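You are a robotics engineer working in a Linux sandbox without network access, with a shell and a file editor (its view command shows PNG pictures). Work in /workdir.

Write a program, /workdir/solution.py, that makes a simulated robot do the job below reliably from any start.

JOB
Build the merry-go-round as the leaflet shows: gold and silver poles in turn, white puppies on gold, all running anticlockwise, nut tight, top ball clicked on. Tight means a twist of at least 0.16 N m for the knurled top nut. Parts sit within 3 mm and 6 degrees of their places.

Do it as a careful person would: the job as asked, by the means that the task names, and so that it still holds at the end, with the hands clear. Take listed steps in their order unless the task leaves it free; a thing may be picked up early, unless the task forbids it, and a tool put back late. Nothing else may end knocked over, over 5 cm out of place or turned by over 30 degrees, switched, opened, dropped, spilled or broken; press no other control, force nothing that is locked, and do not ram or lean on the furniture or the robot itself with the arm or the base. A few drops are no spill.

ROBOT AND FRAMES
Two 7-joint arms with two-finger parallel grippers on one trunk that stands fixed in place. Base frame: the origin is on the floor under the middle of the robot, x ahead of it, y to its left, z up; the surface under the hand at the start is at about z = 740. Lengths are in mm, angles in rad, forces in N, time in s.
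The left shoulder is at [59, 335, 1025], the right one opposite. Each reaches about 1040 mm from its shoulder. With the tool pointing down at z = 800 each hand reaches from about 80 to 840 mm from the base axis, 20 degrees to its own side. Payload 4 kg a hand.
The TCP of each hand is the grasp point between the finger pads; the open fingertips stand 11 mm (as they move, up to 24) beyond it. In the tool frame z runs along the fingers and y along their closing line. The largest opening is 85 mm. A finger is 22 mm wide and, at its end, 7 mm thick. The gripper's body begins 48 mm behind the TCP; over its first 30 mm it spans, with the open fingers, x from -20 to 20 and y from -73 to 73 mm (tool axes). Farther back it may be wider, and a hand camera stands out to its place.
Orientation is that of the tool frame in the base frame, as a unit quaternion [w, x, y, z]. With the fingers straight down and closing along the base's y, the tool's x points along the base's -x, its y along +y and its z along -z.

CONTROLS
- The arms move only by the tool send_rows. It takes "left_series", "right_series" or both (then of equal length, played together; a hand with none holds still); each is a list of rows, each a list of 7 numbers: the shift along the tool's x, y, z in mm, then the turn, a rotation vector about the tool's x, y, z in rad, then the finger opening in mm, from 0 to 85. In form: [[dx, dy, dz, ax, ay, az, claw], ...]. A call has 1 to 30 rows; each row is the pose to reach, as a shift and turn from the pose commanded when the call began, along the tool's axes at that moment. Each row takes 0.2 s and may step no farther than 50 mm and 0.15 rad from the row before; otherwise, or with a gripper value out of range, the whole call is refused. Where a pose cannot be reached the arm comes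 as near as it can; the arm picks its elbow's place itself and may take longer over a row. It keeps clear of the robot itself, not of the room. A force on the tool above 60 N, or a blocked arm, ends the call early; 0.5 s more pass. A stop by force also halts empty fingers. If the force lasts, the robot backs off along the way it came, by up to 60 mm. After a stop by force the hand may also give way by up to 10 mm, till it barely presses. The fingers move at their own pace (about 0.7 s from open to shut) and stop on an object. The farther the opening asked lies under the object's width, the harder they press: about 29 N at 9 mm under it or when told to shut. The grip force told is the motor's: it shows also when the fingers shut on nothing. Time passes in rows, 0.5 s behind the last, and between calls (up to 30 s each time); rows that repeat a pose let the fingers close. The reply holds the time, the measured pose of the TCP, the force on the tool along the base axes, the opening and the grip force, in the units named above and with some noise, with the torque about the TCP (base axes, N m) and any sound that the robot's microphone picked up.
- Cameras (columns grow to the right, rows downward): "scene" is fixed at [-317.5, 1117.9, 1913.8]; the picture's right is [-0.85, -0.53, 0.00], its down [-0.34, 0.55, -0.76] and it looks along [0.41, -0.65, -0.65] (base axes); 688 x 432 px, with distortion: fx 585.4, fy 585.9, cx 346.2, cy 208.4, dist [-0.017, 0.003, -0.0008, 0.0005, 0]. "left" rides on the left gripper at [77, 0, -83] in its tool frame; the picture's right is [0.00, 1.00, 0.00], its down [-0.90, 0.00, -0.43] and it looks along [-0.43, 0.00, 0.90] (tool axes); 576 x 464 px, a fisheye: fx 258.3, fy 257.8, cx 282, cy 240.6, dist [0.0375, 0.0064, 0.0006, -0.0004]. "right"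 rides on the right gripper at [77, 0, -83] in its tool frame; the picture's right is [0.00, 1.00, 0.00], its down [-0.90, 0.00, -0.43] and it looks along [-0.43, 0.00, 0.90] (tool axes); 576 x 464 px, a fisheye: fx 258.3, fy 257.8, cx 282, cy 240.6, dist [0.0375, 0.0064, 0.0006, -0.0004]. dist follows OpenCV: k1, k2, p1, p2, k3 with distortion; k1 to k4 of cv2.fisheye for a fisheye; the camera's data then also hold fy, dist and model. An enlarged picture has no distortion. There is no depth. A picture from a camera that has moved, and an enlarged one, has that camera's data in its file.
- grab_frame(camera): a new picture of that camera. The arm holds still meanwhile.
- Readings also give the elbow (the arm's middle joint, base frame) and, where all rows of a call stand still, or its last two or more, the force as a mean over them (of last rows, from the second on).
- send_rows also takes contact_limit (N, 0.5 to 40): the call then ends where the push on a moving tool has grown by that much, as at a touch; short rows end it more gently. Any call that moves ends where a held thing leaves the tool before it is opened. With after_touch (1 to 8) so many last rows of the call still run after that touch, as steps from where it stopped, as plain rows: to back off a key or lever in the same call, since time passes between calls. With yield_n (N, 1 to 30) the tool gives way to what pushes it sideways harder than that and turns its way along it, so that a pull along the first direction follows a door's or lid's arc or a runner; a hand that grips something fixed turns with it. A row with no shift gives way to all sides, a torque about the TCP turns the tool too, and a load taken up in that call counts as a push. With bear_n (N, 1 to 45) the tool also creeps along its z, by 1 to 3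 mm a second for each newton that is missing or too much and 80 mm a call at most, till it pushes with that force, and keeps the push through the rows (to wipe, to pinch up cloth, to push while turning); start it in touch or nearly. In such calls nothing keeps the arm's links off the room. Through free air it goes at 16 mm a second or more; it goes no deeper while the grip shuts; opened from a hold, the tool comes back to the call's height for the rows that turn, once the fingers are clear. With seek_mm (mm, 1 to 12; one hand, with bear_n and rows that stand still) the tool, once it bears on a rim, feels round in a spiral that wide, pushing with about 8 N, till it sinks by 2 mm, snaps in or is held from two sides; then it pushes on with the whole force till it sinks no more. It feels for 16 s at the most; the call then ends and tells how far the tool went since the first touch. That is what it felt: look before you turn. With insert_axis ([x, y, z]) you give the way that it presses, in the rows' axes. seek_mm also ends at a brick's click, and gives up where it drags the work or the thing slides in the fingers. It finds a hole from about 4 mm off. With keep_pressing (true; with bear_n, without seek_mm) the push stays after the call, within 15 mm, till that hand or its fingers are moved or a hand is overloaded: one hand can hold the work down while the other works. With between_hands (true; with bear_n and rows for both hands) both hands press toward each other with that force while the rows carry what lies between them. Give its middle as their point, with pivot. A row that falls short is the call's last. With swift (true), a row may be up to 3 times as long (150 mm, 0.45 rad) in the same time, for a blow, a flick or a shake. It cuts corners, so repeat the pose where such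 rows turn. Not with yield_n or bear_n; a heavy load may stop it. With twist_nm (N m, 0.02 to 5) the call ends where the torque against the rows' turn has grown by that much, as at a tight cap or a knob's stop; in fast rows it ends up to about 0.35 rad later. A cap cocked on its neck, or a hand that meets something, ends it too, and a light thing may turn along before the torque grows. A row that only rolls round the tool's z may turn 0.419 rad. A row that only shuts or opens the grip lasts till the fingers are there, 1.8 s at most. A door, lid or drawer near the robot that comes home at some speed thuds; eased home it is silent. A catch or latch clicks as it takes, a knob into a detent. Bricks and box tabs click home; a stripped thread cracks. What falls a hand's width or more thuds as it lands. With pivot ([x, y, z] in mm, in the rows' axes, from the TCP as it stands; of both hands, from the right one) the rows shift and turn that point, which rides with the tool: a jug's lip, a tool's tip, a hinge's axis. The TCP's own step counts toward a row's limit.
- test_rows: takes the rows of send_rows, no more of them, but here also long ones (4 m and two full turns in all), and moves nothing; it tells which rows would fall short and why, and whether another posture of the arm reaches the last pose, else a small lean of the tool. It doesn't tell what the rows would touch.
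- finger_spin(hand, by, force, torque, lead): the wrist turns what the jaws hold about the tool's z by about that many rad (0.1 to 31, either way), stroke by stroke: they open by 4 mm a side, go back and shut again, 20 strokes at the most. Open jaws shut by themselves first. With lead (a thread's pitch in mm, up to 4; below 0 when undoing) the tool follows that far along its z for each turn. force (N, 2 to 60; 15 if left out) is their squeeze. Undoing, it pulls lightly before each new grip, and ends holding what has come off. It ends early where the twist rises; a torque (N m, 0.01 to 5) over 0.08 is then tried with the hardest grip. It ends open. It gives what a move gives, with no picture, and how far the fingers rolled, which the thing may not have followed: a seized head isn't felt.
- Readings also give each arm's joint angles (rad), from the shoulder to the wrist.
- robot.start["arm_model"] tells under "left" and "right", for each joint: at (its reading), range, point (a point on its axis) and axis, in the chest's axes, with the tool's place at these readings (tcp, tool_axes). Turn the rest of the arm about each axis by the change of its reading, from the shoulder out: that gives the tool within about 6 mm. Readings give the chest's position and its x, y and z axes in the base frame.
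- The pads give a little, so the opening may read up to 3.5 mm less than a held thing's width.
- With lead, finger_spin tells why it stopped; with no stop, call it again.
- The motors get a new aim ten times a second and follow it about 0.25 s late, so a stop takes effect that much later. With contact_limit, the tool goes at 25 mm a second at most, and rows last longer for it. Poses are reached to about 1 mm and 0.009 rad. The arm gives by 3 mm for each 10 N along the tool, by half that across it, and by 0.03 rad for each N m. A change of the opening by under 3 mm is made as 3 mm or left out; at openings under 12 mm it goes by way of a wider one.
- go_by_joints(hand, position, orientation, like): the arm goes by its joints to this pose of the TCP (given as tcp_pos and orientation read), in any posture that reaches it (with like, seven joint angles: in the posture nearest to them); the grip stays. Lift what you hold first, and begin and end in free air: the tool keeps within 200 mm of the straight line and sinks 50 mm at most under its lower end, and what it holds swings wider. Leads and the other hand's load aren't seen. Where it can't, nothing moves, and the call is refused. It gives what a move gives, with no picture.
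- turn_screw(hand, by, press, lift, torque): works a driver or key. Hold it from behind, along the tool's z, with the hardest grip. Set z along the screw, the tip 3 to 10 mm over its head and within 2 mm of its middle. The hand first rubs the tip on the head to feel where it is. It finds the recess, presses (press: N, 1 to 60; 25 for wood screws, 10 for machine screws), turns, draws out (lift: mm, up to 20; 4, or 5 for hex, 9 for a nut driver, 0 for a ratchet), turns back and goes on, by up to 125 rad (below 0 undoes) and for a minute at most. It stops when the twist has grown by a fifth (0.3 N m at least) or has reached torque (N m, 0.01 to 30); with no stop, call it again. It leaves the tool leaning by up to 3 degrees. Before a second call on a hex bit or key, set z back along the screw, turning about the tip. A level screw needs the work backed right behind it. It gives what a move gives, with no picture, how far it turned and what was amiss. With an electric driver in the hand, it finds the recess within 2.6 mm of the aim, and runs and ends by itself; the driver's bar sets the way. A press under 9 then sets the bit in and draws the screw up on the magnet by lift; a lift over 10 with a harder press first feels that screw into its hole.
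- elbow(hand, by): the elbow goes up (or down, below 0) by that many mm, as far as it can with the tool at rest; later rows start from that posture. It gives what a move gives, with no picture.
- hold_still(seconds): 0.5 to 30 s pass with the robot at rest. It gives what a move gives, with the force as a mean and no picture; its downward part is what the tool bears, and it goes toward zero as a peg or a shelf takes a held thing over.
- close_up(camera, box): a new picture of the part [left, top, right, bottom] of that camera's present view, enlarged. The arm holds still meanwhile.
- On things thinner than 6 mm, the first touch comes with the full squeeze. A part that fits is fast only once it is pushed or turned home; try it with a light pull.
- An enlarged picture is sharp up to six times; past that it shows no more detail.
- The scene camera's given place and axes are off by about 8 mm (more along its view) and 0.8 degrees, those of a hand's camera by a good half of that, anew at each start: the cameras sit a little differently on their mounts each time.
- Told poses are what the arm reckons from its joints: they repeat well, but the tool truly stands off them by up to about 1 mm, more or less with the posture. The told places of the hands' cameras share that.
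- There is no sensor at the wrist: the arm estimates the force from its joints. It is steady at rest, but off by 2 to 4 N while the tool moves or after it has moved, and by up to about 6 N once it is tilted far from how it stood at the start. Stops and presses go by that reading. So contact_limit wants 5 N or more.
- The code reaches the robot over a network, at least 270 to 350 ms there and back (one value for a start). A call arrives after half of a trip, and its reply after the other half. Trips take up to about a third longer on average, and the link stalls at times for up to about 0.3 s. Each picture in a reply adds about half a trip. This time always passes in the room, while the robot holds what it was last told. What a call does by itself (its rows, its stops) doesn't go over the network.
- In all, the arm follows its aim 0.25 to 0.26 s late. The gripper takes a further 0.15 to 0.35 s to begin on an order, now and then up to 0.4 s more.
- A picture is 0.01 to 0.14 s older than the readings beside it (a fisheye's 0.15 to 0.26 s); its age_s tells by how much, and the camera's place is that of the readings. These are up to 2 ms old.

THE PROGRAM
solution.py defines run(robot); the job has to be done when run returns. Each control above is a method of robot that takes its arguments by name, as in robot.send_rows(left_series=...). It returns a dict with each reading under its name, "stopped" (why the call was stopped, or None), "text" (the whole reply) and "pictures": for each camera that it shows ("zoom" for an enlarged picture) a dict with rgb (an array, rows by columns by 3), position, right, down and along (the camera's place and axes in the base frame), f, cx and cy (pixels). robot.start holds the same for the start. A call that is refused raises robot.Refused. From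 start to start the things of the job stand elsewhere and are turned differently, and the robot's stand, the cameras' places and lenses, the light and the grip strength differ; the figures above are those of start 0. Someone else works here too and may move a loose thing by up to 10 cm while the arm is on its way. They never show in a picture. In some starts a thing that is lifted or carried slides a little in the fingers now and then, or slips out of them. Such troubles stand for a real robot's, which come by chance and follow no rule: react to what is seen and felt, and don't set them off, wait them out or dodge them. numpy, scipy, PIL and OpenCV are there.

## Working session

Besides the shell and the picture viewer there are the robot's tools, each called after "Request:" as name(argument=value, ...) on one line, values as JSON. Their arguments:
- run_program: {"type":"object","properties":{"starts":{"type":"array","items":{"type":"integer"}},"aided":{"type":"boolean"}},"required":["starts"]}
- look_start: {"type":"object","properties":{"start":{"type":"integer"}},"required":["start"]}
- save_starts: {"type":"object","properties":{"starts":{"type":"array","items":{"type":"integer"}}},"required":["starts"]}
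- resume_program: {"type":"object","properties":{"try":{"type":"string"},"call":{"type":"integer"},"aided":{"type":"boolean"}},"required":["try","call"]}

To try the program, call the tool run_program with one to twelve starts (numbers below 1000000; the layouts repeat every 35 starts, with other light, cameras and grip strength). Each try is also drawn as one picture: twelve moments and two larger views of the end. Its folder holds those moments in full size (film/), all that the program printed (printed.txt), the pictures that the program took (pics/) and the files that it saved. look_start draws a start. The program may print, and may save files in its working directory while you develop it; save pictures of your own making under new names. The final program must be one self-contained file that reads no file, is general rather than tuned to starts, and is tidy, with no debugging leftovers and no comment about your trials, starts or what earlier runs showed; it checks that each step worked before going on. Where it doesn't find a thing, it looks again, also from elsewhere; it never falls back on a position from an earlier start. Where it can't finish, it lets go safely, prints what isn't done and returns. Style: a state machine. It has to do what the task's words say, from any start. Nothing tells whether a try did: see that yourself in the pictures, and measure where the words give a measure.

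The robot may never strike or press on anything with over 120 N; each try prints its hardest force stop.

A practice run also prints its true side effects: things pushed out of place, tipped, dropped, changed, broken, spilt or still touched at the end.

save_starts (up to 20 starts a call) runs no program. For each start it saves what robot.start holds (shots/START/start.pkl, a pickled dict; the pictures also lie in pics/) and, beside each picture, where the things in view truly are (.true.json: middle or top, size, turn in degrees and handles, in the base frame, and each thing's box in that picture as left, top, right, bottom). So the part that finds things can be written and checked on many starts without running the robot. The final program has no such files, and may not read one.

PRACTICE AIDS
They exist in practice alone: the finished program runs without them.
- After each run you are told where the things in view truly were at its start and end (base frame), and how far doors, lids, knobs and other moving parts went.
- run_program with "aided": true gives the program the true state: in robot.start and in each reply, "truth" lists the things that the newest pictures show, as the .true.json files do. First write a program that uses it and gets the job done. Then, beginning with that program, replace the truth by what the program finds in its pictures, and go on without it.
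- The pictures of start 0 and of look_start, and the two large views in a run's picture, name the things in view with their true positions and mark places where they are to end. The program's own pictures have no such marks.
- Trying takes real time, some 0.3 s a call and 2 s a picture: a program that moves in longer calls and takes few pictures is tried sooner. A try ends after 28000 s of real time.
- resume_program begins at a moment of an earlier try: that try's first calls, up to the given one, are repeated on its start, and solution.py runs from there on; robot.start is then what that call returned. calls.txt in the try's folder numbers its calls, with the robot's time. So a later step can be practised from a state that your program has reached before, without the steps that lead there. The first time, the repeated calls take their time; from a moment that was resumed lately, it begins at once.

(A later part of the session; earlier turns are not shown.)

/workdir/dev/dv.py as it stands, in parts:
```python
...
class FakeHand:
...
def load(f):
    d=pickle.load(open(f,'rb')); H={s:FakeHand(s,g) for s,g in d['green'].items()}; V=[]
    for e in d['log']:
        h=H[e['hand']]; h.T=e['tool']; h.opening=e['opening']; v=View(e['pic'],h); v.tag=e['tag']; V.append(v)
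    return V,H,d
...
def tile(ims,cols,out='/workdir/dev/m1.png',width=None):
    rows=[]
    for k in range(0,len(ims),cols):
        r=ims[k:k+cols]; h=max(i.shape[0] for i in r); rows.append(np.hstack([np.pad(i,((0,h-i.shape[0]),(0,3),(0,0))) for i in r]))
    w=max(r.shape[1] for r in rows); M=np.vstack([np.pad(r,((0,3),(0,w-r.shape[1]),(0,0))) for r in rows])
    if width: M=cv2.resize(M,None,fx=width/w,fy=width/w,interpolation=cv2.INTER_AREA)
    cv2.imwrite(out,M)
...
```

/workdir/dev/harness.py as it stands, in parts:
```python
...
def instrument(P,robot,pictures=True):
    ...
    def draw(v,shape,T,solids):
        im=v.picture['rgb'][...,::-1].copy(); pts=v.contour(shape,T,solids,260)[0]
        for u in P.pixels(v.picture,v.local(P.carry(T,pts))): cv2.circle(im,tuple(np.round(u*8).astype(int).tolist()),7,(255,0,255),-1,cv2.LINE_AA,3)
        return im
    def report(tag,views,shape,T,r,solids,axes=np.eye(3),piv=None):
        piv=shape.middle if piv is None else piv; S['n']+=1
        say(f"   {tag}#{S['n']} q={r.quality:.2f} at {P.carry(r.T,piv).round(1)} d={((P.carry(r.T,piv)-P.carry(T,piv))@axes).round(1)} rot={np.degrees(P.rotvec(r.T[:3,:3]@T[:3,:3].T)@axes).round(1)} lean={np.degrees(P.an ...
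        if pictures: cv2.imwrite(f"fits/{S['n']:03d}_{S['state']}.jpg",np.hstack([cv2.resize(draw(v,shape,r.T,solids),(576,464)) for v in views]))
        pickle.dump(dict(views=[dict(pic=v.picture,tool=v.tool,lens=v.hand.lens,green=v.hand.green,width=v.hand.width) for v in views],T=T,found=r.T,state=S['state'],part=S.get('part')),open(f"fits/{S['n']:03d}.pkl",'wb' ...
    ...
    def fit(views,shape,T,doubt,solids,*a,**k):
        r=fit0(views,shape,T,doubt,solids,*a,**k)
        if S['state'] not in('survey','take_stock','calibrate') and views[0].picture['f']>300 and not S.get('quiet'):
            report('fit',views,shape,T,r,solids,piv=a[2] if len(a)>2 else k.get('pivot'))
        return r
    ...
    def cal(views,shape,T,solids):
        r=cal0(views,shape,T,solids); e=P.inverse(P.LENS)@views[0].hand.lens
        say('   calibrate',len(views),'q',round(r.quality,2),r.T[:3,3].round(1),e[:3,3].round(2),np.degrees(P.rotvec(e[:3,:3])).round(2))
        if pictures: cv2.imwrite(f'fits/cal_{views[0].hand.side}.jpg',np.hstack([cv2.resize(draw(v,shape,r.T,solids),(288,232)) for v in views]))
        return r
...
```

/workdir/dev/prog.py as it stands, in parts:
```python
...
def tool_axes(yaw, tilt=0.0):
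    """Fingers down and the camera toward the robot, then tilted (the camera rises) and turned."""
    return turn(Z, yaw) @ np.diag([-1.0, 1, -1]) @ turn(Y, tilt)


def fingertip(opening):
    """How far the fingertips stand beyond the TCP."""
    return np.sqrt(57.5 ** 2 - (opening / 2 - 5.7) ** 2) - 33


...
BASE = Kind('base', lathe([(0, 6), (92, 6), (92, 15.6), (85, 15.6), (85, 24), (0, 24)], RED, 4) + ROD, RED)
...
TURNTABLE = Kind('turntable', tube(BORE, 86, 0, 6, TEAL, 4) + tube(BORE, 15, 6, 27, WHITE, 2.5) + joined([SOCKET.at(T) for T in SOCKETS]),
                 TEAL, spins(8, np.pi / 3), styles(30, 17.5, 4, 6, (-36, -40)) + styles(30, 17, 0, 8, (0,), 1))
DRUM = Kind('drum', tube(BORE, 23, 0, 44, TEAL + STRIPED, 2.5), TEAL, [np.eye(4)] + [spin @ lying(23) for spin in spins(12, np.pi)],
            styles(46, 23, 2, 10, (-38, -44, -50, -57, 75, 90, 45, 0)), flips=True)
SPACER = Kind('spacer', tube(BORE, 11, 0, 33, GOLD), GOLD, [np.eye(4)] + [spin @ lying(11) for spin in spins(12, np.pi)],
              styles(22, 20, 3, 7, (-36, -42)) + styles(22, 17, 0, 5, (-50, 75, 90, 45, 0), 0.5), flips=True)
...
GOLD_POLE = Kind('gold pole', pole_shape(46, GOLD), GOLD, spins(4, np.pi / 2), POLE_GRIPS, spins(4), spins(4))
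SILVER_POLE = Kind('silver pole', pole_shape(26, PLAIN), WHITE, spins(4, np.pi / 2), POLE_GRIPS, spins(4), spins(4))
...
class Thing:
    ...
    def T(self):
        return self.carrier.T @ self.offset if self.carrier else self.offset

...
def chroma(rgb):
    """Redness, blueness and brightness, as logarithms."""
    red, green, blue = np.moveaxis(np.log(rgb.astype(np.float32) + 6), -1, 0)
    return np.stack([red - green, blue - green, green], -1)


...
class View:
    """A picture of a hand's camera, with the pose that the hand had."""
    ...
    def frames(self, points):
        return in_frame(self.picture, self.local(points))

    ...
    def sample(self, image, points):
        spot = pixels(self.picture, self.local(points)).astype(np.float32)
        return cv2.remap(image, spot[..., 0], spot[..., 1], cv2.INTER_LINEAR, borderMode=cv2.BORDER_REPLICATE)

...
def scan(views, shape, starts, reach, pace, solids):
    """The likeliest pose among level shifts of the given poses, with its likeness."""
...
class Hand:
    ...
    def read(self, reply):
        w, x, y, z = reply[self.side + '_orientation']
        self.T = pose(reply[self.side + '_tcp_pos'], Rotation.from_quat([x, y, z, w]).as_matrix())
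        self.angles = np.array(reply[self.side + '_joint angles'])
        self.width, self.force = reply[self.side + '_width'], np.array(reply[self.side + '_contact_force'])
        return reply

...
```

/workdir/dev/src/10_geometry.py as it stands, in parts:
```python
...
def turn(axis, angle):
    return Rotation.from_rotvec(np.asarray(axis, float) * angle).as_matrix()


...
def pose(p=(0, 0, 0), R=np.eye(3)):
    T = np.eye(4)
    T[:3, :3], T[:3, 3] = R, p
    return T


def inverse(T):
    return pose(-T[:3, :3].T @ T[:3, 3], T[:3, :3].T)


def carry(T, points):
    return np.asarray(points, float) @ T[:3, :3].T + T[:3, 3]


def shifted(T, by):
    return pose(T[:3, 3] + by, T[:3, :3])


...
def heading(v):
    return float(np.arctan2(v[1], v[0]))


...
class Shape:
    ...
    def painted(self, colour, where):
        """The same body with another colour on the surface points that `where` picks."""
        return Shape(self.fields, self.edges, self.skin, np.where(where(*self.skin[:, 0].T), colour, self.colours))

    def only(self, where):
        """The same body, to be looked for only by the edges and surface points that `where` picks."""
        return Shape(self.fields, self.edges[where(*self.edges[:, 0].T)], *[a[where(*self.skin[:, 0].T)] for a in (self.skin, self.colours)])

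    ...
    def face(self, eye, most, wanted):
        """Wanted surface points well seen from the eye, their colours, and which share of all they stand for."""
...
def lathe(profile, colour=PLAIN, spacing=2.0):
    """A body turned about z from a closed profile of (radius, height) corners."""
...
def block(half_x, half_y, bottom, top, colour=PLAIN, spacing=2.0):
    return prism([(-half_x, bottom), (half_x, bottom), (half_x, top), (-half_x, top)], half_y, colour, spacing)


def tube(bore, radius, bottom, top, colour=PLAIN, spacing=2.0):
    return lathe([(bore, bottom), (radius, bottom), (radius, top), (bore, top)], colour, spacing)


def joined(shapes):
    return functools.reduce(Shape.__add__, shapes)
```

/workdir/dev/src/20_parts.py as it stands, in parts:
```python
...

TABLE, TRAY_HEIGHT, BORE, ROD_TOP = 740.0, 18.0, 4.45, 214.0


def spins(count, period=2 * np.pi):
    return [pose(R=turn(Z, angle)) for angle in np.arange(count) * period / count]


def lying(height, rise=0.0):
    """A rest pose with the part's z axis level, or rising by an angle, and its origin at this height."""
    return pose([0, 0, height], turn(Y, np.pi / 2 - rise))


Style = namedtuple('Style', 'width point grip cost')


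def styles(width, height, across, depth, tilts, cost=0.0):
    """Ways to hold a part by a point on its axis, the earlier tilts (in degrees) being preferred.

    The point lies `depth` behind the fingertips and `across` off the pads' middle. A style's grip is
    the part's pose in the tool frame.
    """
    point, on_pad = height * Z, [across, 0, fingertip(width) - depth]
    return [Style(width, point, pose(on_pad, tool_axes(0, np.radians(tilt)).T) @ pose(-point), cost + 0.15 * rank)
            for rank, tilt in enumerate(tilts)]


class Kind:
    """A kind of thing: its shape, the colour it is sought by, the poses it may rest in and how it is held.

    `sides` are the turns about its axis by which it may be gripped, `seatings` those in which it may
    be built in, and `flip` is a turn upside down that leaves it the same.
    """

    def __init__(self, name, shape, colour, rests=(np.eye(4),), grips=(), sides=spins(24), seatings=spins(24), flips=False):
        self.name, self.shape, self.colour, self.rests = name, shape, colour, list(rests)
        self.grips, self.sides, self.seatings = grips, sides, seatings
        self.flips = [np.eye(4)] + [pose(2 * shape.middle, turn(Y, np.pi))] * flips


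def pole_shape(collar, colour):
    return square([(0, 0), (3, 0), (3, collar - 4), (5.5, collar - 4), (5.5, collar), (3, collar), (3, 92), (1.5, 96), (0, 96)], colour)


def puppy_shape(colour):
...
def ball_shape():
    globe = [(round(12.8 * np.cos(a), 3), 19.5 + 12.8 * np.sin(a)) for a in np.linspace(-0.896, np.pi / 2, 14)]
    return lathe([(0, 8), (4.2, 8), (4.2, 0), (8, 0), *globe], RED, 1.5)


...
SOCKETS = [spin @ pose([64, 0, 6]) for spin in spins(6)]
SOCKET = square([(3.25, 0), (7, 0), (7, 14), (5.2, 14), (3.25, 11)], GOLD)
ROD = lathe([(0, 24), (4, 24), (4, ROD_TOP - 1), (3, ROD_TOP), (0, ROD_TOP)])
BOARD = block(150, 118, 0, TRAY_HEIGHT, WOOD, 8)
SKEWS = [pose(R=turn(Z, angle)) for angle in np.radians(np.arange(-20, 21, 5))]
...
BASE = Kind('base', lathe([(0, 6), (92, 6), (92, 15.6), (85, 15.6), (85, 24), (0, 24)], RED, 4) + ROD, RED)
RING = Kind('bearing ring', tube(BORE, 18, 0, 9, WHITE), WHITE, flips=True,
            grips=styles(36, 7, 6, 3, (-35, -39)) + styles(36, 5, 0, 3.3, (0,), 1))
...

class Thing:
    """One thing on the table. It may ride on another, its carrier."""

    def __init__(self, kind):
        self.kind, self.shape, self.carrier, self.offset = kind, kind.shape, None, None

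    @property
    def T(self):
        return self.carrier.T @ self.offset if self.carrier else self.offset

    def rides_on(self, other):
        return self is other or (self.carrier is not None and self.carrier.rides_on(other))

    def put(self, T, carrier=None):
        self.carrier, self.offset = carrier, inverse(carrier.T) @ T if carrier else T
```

```bash
cd /workdir/dev; sed -i 's/(576,464))/(576,576))/; s/(288,232))/(288,288))/' harness.py; cat >> dv.py <<'E'
def loadfit(f):
    d=pickle.load(open(f,'rb')); V=[]
    for e in d['views']:
        h=FakeHand('x',e['green']); h.lens=e['lens']; h.T=e['tool']; h.opening=round(min(85,e['width'])); V.append(View(e['pic'],h))
    return V,d
E
cat > t6.py <<'E'
from dv import *
V,d=loadfit('../runs/014_start7/fits/004.pkl'); T=d['T']; sh=TURNTABLE.shape
solids=[(DRUM.shape,pose([595,51.5,800])),(SPACER.shape,pose([595,51.5,844])),(BASE.shape,pose([595,51.5,740]))]
print(T[:3,3],np.degrees(heading(T[:3,0])))
for dx,dy,a in [(0,0,0),(-1.5,-1.5,2),(-2,-2,3.5),(0,0,2)]:
    S=shifted(T@pose(R=turn(Z,np.radians(a))),[dx,dy,0])
    for reach in (1.5,3,5):
        r=fit(V,sh,S,[1.5,1.5,1.5,0.01,0.01,0.05],solids,reach); print(dx,dy,a,reach,r.T[:3,3].round(1),np.degrees(heading(r.T[:3,0])).round(1),round(r.quality,2),round(scan(V,sh,[r.T],1,1,solids)[0],2))
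r=fit(V,sh,T,[1.5,1.5,1.5,0.01,0.01,0.05],solids,1.5)
tile([draw(v,[(sh,r.T)],1.3,solids) for v in V],2)
E
python3 t6.py
```

```text
[596.50359235  53.65400612 772.11242886] -48.00017114258615
0 0 0 1.5 [596.7  53.1 771.6] -46.4 0.73 0.36
0 0 0 3 [595.4  51.4 771.6] -44.5 0.94 0.4
0 0 0 5 [595.4  51.4 771.6] -44.5 0.93 0.4
-1.5 -1.5 2 1.5 [595.4  51.3 771.6] -44.4 0.95 0.48
-1.5 -1.5 2 3 [595.4  51.3 771.6] -44.4 0.94 0.48
-1.5 -1.5 2 5 [595.4  51.3 771.6] -44.4 0.95 0.48
-2 -2 3.5 1.5 [595.4  51.3 771.6] -44.4 0.94 0.48
-2 -2 3.5 3 [595.4  51.3 771.6] -44.4 0.94 0.48
-2 -2 3.5 5 [595.4  51.3 771.6] -44.4 0.94 0.48
0 0 2 1.5 [595.4  51.4 771.6] -44.5 0.93 0.4
0 0 2 3 [595.4  51.4 771.6] -44.5 0.93 0.4
0 0 2 5 [595.4  51.4 771.6] -44.4 0.94 0.4
```

View /workdir/dev/m1.png

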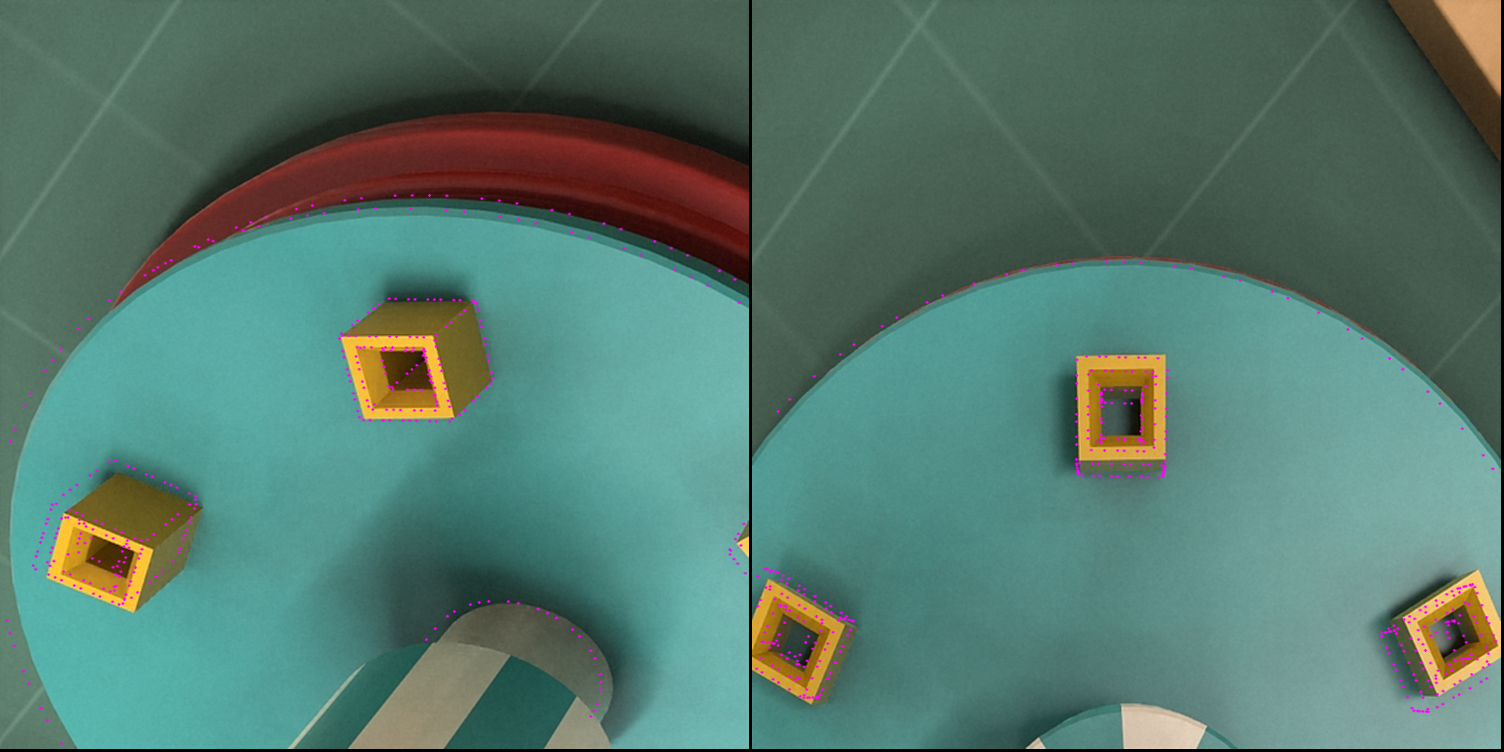

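```bash
cd /workdir/dev; cat > t7.py <<'E'
from dv import *
for f,k in (('../runs/014_start7/fits/007.pkl',SILVER_POLE),('../runs/014_start7/fits/012.pkl',SILVER_POLE),('../runs/014_start7/fits/009.pkl',SILVER_POLE),('../runs/014_start7/fits/001.pkl',GOLD_POLE)):
    V,d=loadfit(f); T=d['found']
    for v in V:
        p,c,_=k.shape.face(carry(inverse(T),v.eye),300,lambda p:v.frames(carry(T,p))&(p[:,2]>20)&(p[:,2]<70))
        ch=v.sample((chroma(cv2.GaussianBlur(v.picture['rgb'],(0,0),1.2))-v.hand.green).astype(np.float32),carry(T,p)[None])[0]
        print(k.name,np.percentile(ch,[10,50,90],axis=0).T.round(2).tolist())
V,d=loadfit('../runs/014_start7/fits/007.pkl'); V2,d2=loadfit('../runs/014_start7/fits/009.pkl')
tile([draw(v,[],0.8) for v in V+V2],3)
E
python3 t7.py; python3 - <<'E'
import json
z=set()
for s in range(35):
    for c in ['scene','left','right']:
        for t in json.load(open(f'/workdir/shots/{s}/pics/000_{c}.true.json'))['things']:
            if t['name'] in('round red base','white bearing ring','teal turntable','striped canopy','yellow column') or 'pole' in t['name'] or 'puppy' in t['name'] or 'nut' in t['name'] or 'bead' in t['name']: z.add((t['name'],t['foot_top_z'][0],t['tilt']))
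print(sorted(z))
E
```

```text
silver pole [[0.35, 0.52, 0.55], [-0.14, -0.11, 0.12], [-0.19, -0.17, 0.16]]
silver pole [[0.26, 0.29, 0.36], [-0.04, 0.01, 0.12], [-0.38, -0.33, 0.24]]
silver pole [[0.1, 0.16, 0.31], [0.02, 0.05, 0.13], [-0.14, -0.07, 0.43]]
silver pole [[0.22, 0.26, 0.34], [-0.02, 0.01, 0.12], [-0.38, -0.36, 0.26]]
gold pole [[0.36, 0.55, 0.67], [-0.84, -0.66, -0.33], [-0.48, 0.14, 0.42]]
gold pole [[0.67, 0.78, 0.82], [-1.25, -1.12, -0.83], [-0.41, -0.27, -0.1]]
[('brown wooden puppy', 758.0, 0), ('gold pole', 758.0, 0), ('round red base', 740.0, 0), ('silver pole', 758.0, 0), ('teal turntable', 758.0, 0), ('white bearing ring', 758.0, 0), ('white wooden puppy', 758.0, 0)]
```

View /workdir/dev/m1.png

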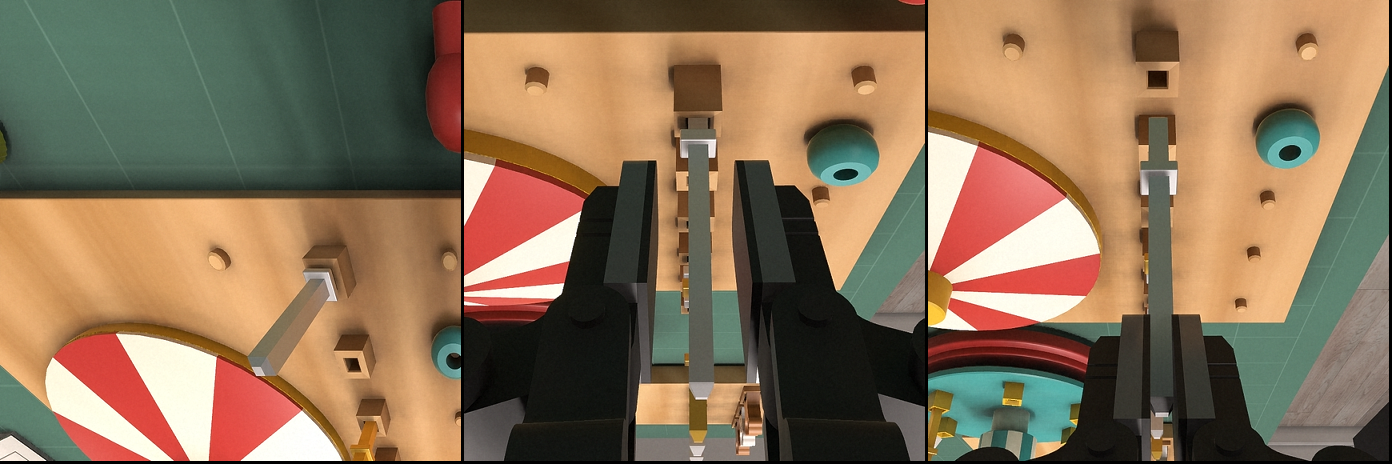

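```bash
cd /workdir/dev; python3 - <<'E'
p='src/20_parts.py'; s=open(p).read()
old=s[s.index("def lying(height"):s.index("Style = namedtuple")]
new='''def lying(height, rise=0.0, headings=spins(12, np.pi)):
    """Rest poses with the part's z axis level, or rising by an angle, and its origin at this height."""
    return [spin @ pose([0, 0, height], turn(Y, np.pi / 2 - rise)) for spin in headings]


'''
s=s.replace(old,new)
old=s[s.index("def styles("):s.index("class Kind:")]
new='''def styles(width, height, across, depth, tilts, cost=0.0, frame=np.eye(4)):
    """Ways to hold a part by a point on the frame's z axis, the earlier tilts (in degrees) being preferred.

    The point lies `depth` behind the fingertips and `across` off the pads' middle. A style's grip is
    the part's pose in the tool frame.
    """
    held, on_pad = frame @ pose(height * Z), [across, 0, fingertip(width) - depth]
    return [Style(width, held[:3, 3], pose(on_pad, tool_axes(0, np.radians(tilt)).T) @ inverse(held), cost + 0.15 * rank)
            for rank, tilt in enumerate(tilts)]


def corner_styles(width, height, overlap, frame=np.eye(4)):
    """Slanting grips for a part that has fallen over, by a corner of the pads that reaches this far past its axis."""
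    return [style for tilt in (45, -45, 56, -56) for style in styles(
        width, height, np.sign(tilt) * (11 - overlap * np.cos(np.radians(tilt))), overlap * np.sin(np.radians(abs(tilt))), [tilt], 3, frame)]


'''
s=s.replace(old,new)
old=s[s.index("RING = Kind("):s.index("class Thing:")]
new='''RING = Kind('bearing ring', tube(BORE, 18, 0, 9, WHITE), WHITE, UPRIGHT + lying(18), flips=True,
            grips=styles(36, 7, 6, 3, (-35, -39)) + styles(36, 5, 0, 3.3, (0,), 1) + corner_styles(36, 4.5, 3.3))
TURNTABLE = Kind('turntable', tube(BORE, 86, 0, 6, TEAL, 4) + tube(BORE, 15, 6, 27, WHITE, 2.5) + joined([SOCKET.at(T) for T in SOCKETS]),
                 TEAL, spins(8, np.pi / 3), styles(30, 17.5, 4, 6, (-36, -40)) + styles(30, 17, 0, 8, (0,), 1))
DRUM = Kind('drum', tube(BORE, 23, 0, 44, TEAL + STRIPED, 2.5), TEAL, UPRIGHT + lying(23),
            styles(46, 23, 2, 10, (-38, -44, -50, -57, 75, 90, 45, 0)), flips=True)
SPACER = Kind('spacer', tube(BORE, 11, 0, 33, GOLD), GOLD, UPRIGHT + lying(11),
              styles(22, 20, 3, 7, (-36, -42)) + styles(22, 17, 0, 5, (-50, 75, 90, 45, 0), 0.5), flips=True)
POLE_GRIPS = styles(6, 85, 0, 11, (0, 15, -15, 28, -28)) + corner_styles(6, 72, 2.8)
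GOLD_POLE = Kind('gold pole', pole_shape(46, GOLD), GOLD, spins(4, np.pi / 2) + lying(8, -0.054, spins(48)), POLE_GRIPS, spins(4), spins(4))
SILVER_POLE = Kind('silver pole', pole_shape(26, PLAIN), WHITE, spins(4, np.pi / 2) + lying(6.5, -0.038, spins(48)), POLE_GRIPS, spins(4), spins(4))
PUPPY_RESTS = spins(24) + [spin @ pose(6 * Z, turn(X, roll)) for spin in spins(24) for roll in (np.pi / 2, -np.pi / 2)]
PUPPY_GRIPS = (styles(12, 18.5, 0, 6.5, (-22, 22, -28, 28, -15, 15, -35, 35, 0))
               + corner_styles(53.7, 29.3, 4.5, pose(1.65 * X, turn(Z, np.pi / 2))))
WHITE_PUPPY = Kind('white puppy', puppy_shape(WHITE), WHITE, PUPPY_RESTS, PUPPY_GRIPS, spins(2), spins(1))
BROWN_PUPPY = Kind('brown puppy', puppy_shape(BROWN), BROWN, PUPPY_RESTS, PUPPY_GRIPS, spins(2), spins(1))
CANOPY = Kind('canopy', lathe([(BORE, 0), (88, 0), (88, 12), (14, 31), (14, 47.7), (BORE, 47.7)], GOLD, 3.5)
              .painted(RED + STRIPED, lambda x, y, z: (z > 12) & (np.hypot(x, y) > 14.5)), RED,
              grips=styles(28, 40, 0, 7, (0,)) + styles(28, 41, 0, 5, (15, -15), 1))
BEAD = Kind('bead', lathe([(BORE, 0), (9, 0), (12, 3.5), (13.2, 8), (12, 12.5), (9, 16), (BORE, 16)], TEAL, 1.5), TEAL,
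            UPRIGHT + lying(13.2), styles(26.4, 8, 0, 5.8, (0,)) + corner_styles(26.4, 8, 6), flips=True)
NUT = Kind('nut', tube(4.4, 13.8, 0, 8, GOLD, 1.5), GOLD, UPRIGHT + lying(13.8),
           styles(27.6, 4.5, 0, 2.9, (0,)) + corner_styles(27.6, 4, 2.8), flips=True)
BALL = Kind('top ball', ball_shape(), RED, UPRIGHT + lying(8.2, 0.245, spins(18)),
            styles(25.6, 19.5, 0, 7, (0,)) + styles(25.6, 19.5, 0, 4, (38, -38, 57, -57), 0.3) + styles(25.6, 19.5, 0, 7, (76, -76), 0.3))


'''
s=s.replace(old,new)
s=s.replace("TABLE, TRAY_HEIGHT, BORE, ROD_TOP = 740.0, 18.0, 4.45, 214.0\n","TABLE, TRAY_HEIGHT, BORE, ROD_TOP = 740.0, 18.0, 4.45, 214.0\nUPRIGHT = [np.eye(4)]\n")
s=s.replace("rests=(np.eye(4),), grips=()","rests=UPRIGHT, grips=()").replace("name, shape, colour, list(rests)","name, shape, colour, rests")
s=s.replace("BOARD = block(","ROD_TIP = ROD.only(lambda x, y, z: z > ROD_TOP - 30)\nBOARD = block(")
open(p,'w').write(s)
E
cat src/20_parts.py | sed -n 1,60p
```

```text
# ---------------------------------------------------------------- the things

TABLE, TRAY_HEIGHT, BORE, ROD_TOP = 740.0, 18.0, 4.45, 214.0
UPRIGHT = [np.eye(4)]


def spins(count, period=2 * np.pi):
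    return [pose(R=turn(Z, angle)) for angle in np.arange(count) * period / count]


def lying(height, rise=0.0, headings=spins(12, np.pi)):
    """Rest poses with the part's z axis level, or rising by an angle, and its origin at this height."""
    return [spin @ pose([0, 0, height], turn(Y, np.pi / 2 - rise)) for spin in headings]


Style = namedtuple('Style', 'width point grip cost')


def styles(width, height, across, depth, tilts, cost=0.0, frame=np.eye(4)):
    """Ways to hold a part by a point on the frame's z axis, the earlier tilts (in degrees) being preferred.

    The point lies `depth` behind the fingertips and `across` off the pads' middle. A style's grip is
    the part's pose in the tool frame.
    """
    held, on_pad = frame @ pose(height * Z), [across, 0, fingertip(width) - depth]
    return [Style(width, held[:3, 3], pose(on_pad, tool_axes(0, np.radians(tilt)).T) @ inverse(held), cost + 0.15 * rank)
            for rank, tilt in enumerate(tilts)]


def corner_styles(width, height, overlap, frame=np.eye(4)):
    """Slanting grips for a part that has fallen over, by a corner of the pads that reaches this far past its axis."""
    return [style for tilt in (45, -45, 56, -56) for style in styles(
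        width, height, np.sign(tilt) * (11 - overlap * np.cos(np.radians(tilt))), overlap * np.sin(np.radians(abs(tilt))), [tilt], 3, frame)]


class Kind:
    """A kind of thing: its shape, the colour it is sought by, the poses it may rest in and how it is held.

    `sides` are the turns about its axis by which it may be gripped, `seatings` those in which it may
    be built in, and `flip` is a turn upside down that leaves it the same.
    """

    def __init__(self, name, shape, colour, rests=UPRIGHT, grips=(), sides=spins(24), seatings=spins(24), flips=False):
        self.name, self.shape, self.colour, self.rests = name, shape, colour, rests
        self.grips, self.sides, self.seatings = grips, sides, seatings
        self.flips = [np.eye(4)] + [pose(2 * shape.middle, turn(Y, np.pi))] * flips


def pole_shape(collar, colour):
    return square([(0, 0), (3, 0), (3, collar - 4), (5.5, collar - 4), (5.5, collar), (3, collar), (3, 92), (1.5, 96), (0, 96)], colour)


def puppy_shape(colour):
    outline = [(-26.2, 1), (-15.2, 2.5), (-9.7, 7), (9.8, 7), (16.3, 2.5), (25.8, 2.5), (17.6, 13), (19.8, 19), (21.8, 24.2),
               (26.3, 25), (28.3, 27), (28.5, 29.5), (27.3, 31.5), (24.8, 32.3), (23.3, 35.5), (20.3, 37.6), (17.3, 38.1),
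               (14.3, 37.2), (12, 34.5), (11.3, 31), (11.1, 27), (8.3, 23.2), (3.3, 23.9), (-2.7, 23.9), (-8.7, 23),
               (-13.2, 21.5), (-16.7, 22.7), (-19.7, 25.5), (-21.3, 29.5), (-21.4, 33), (-23.1, 33.8), (-25.2, 30),
               (-24.7, 25), (-22.2, 20.5), (-19.4, 17.5), (-18.7, 13)]
    hole = square([(3.35, 20), (5, 20), (5, 23.8), (3.35, 23.8)]).only(lambda x, y, z: (np.maximum(abs(x), abs(y)) < 3.5) & (z > 23.5) | (z == 20))
    return prism(outline, 6, colour) + hole
```

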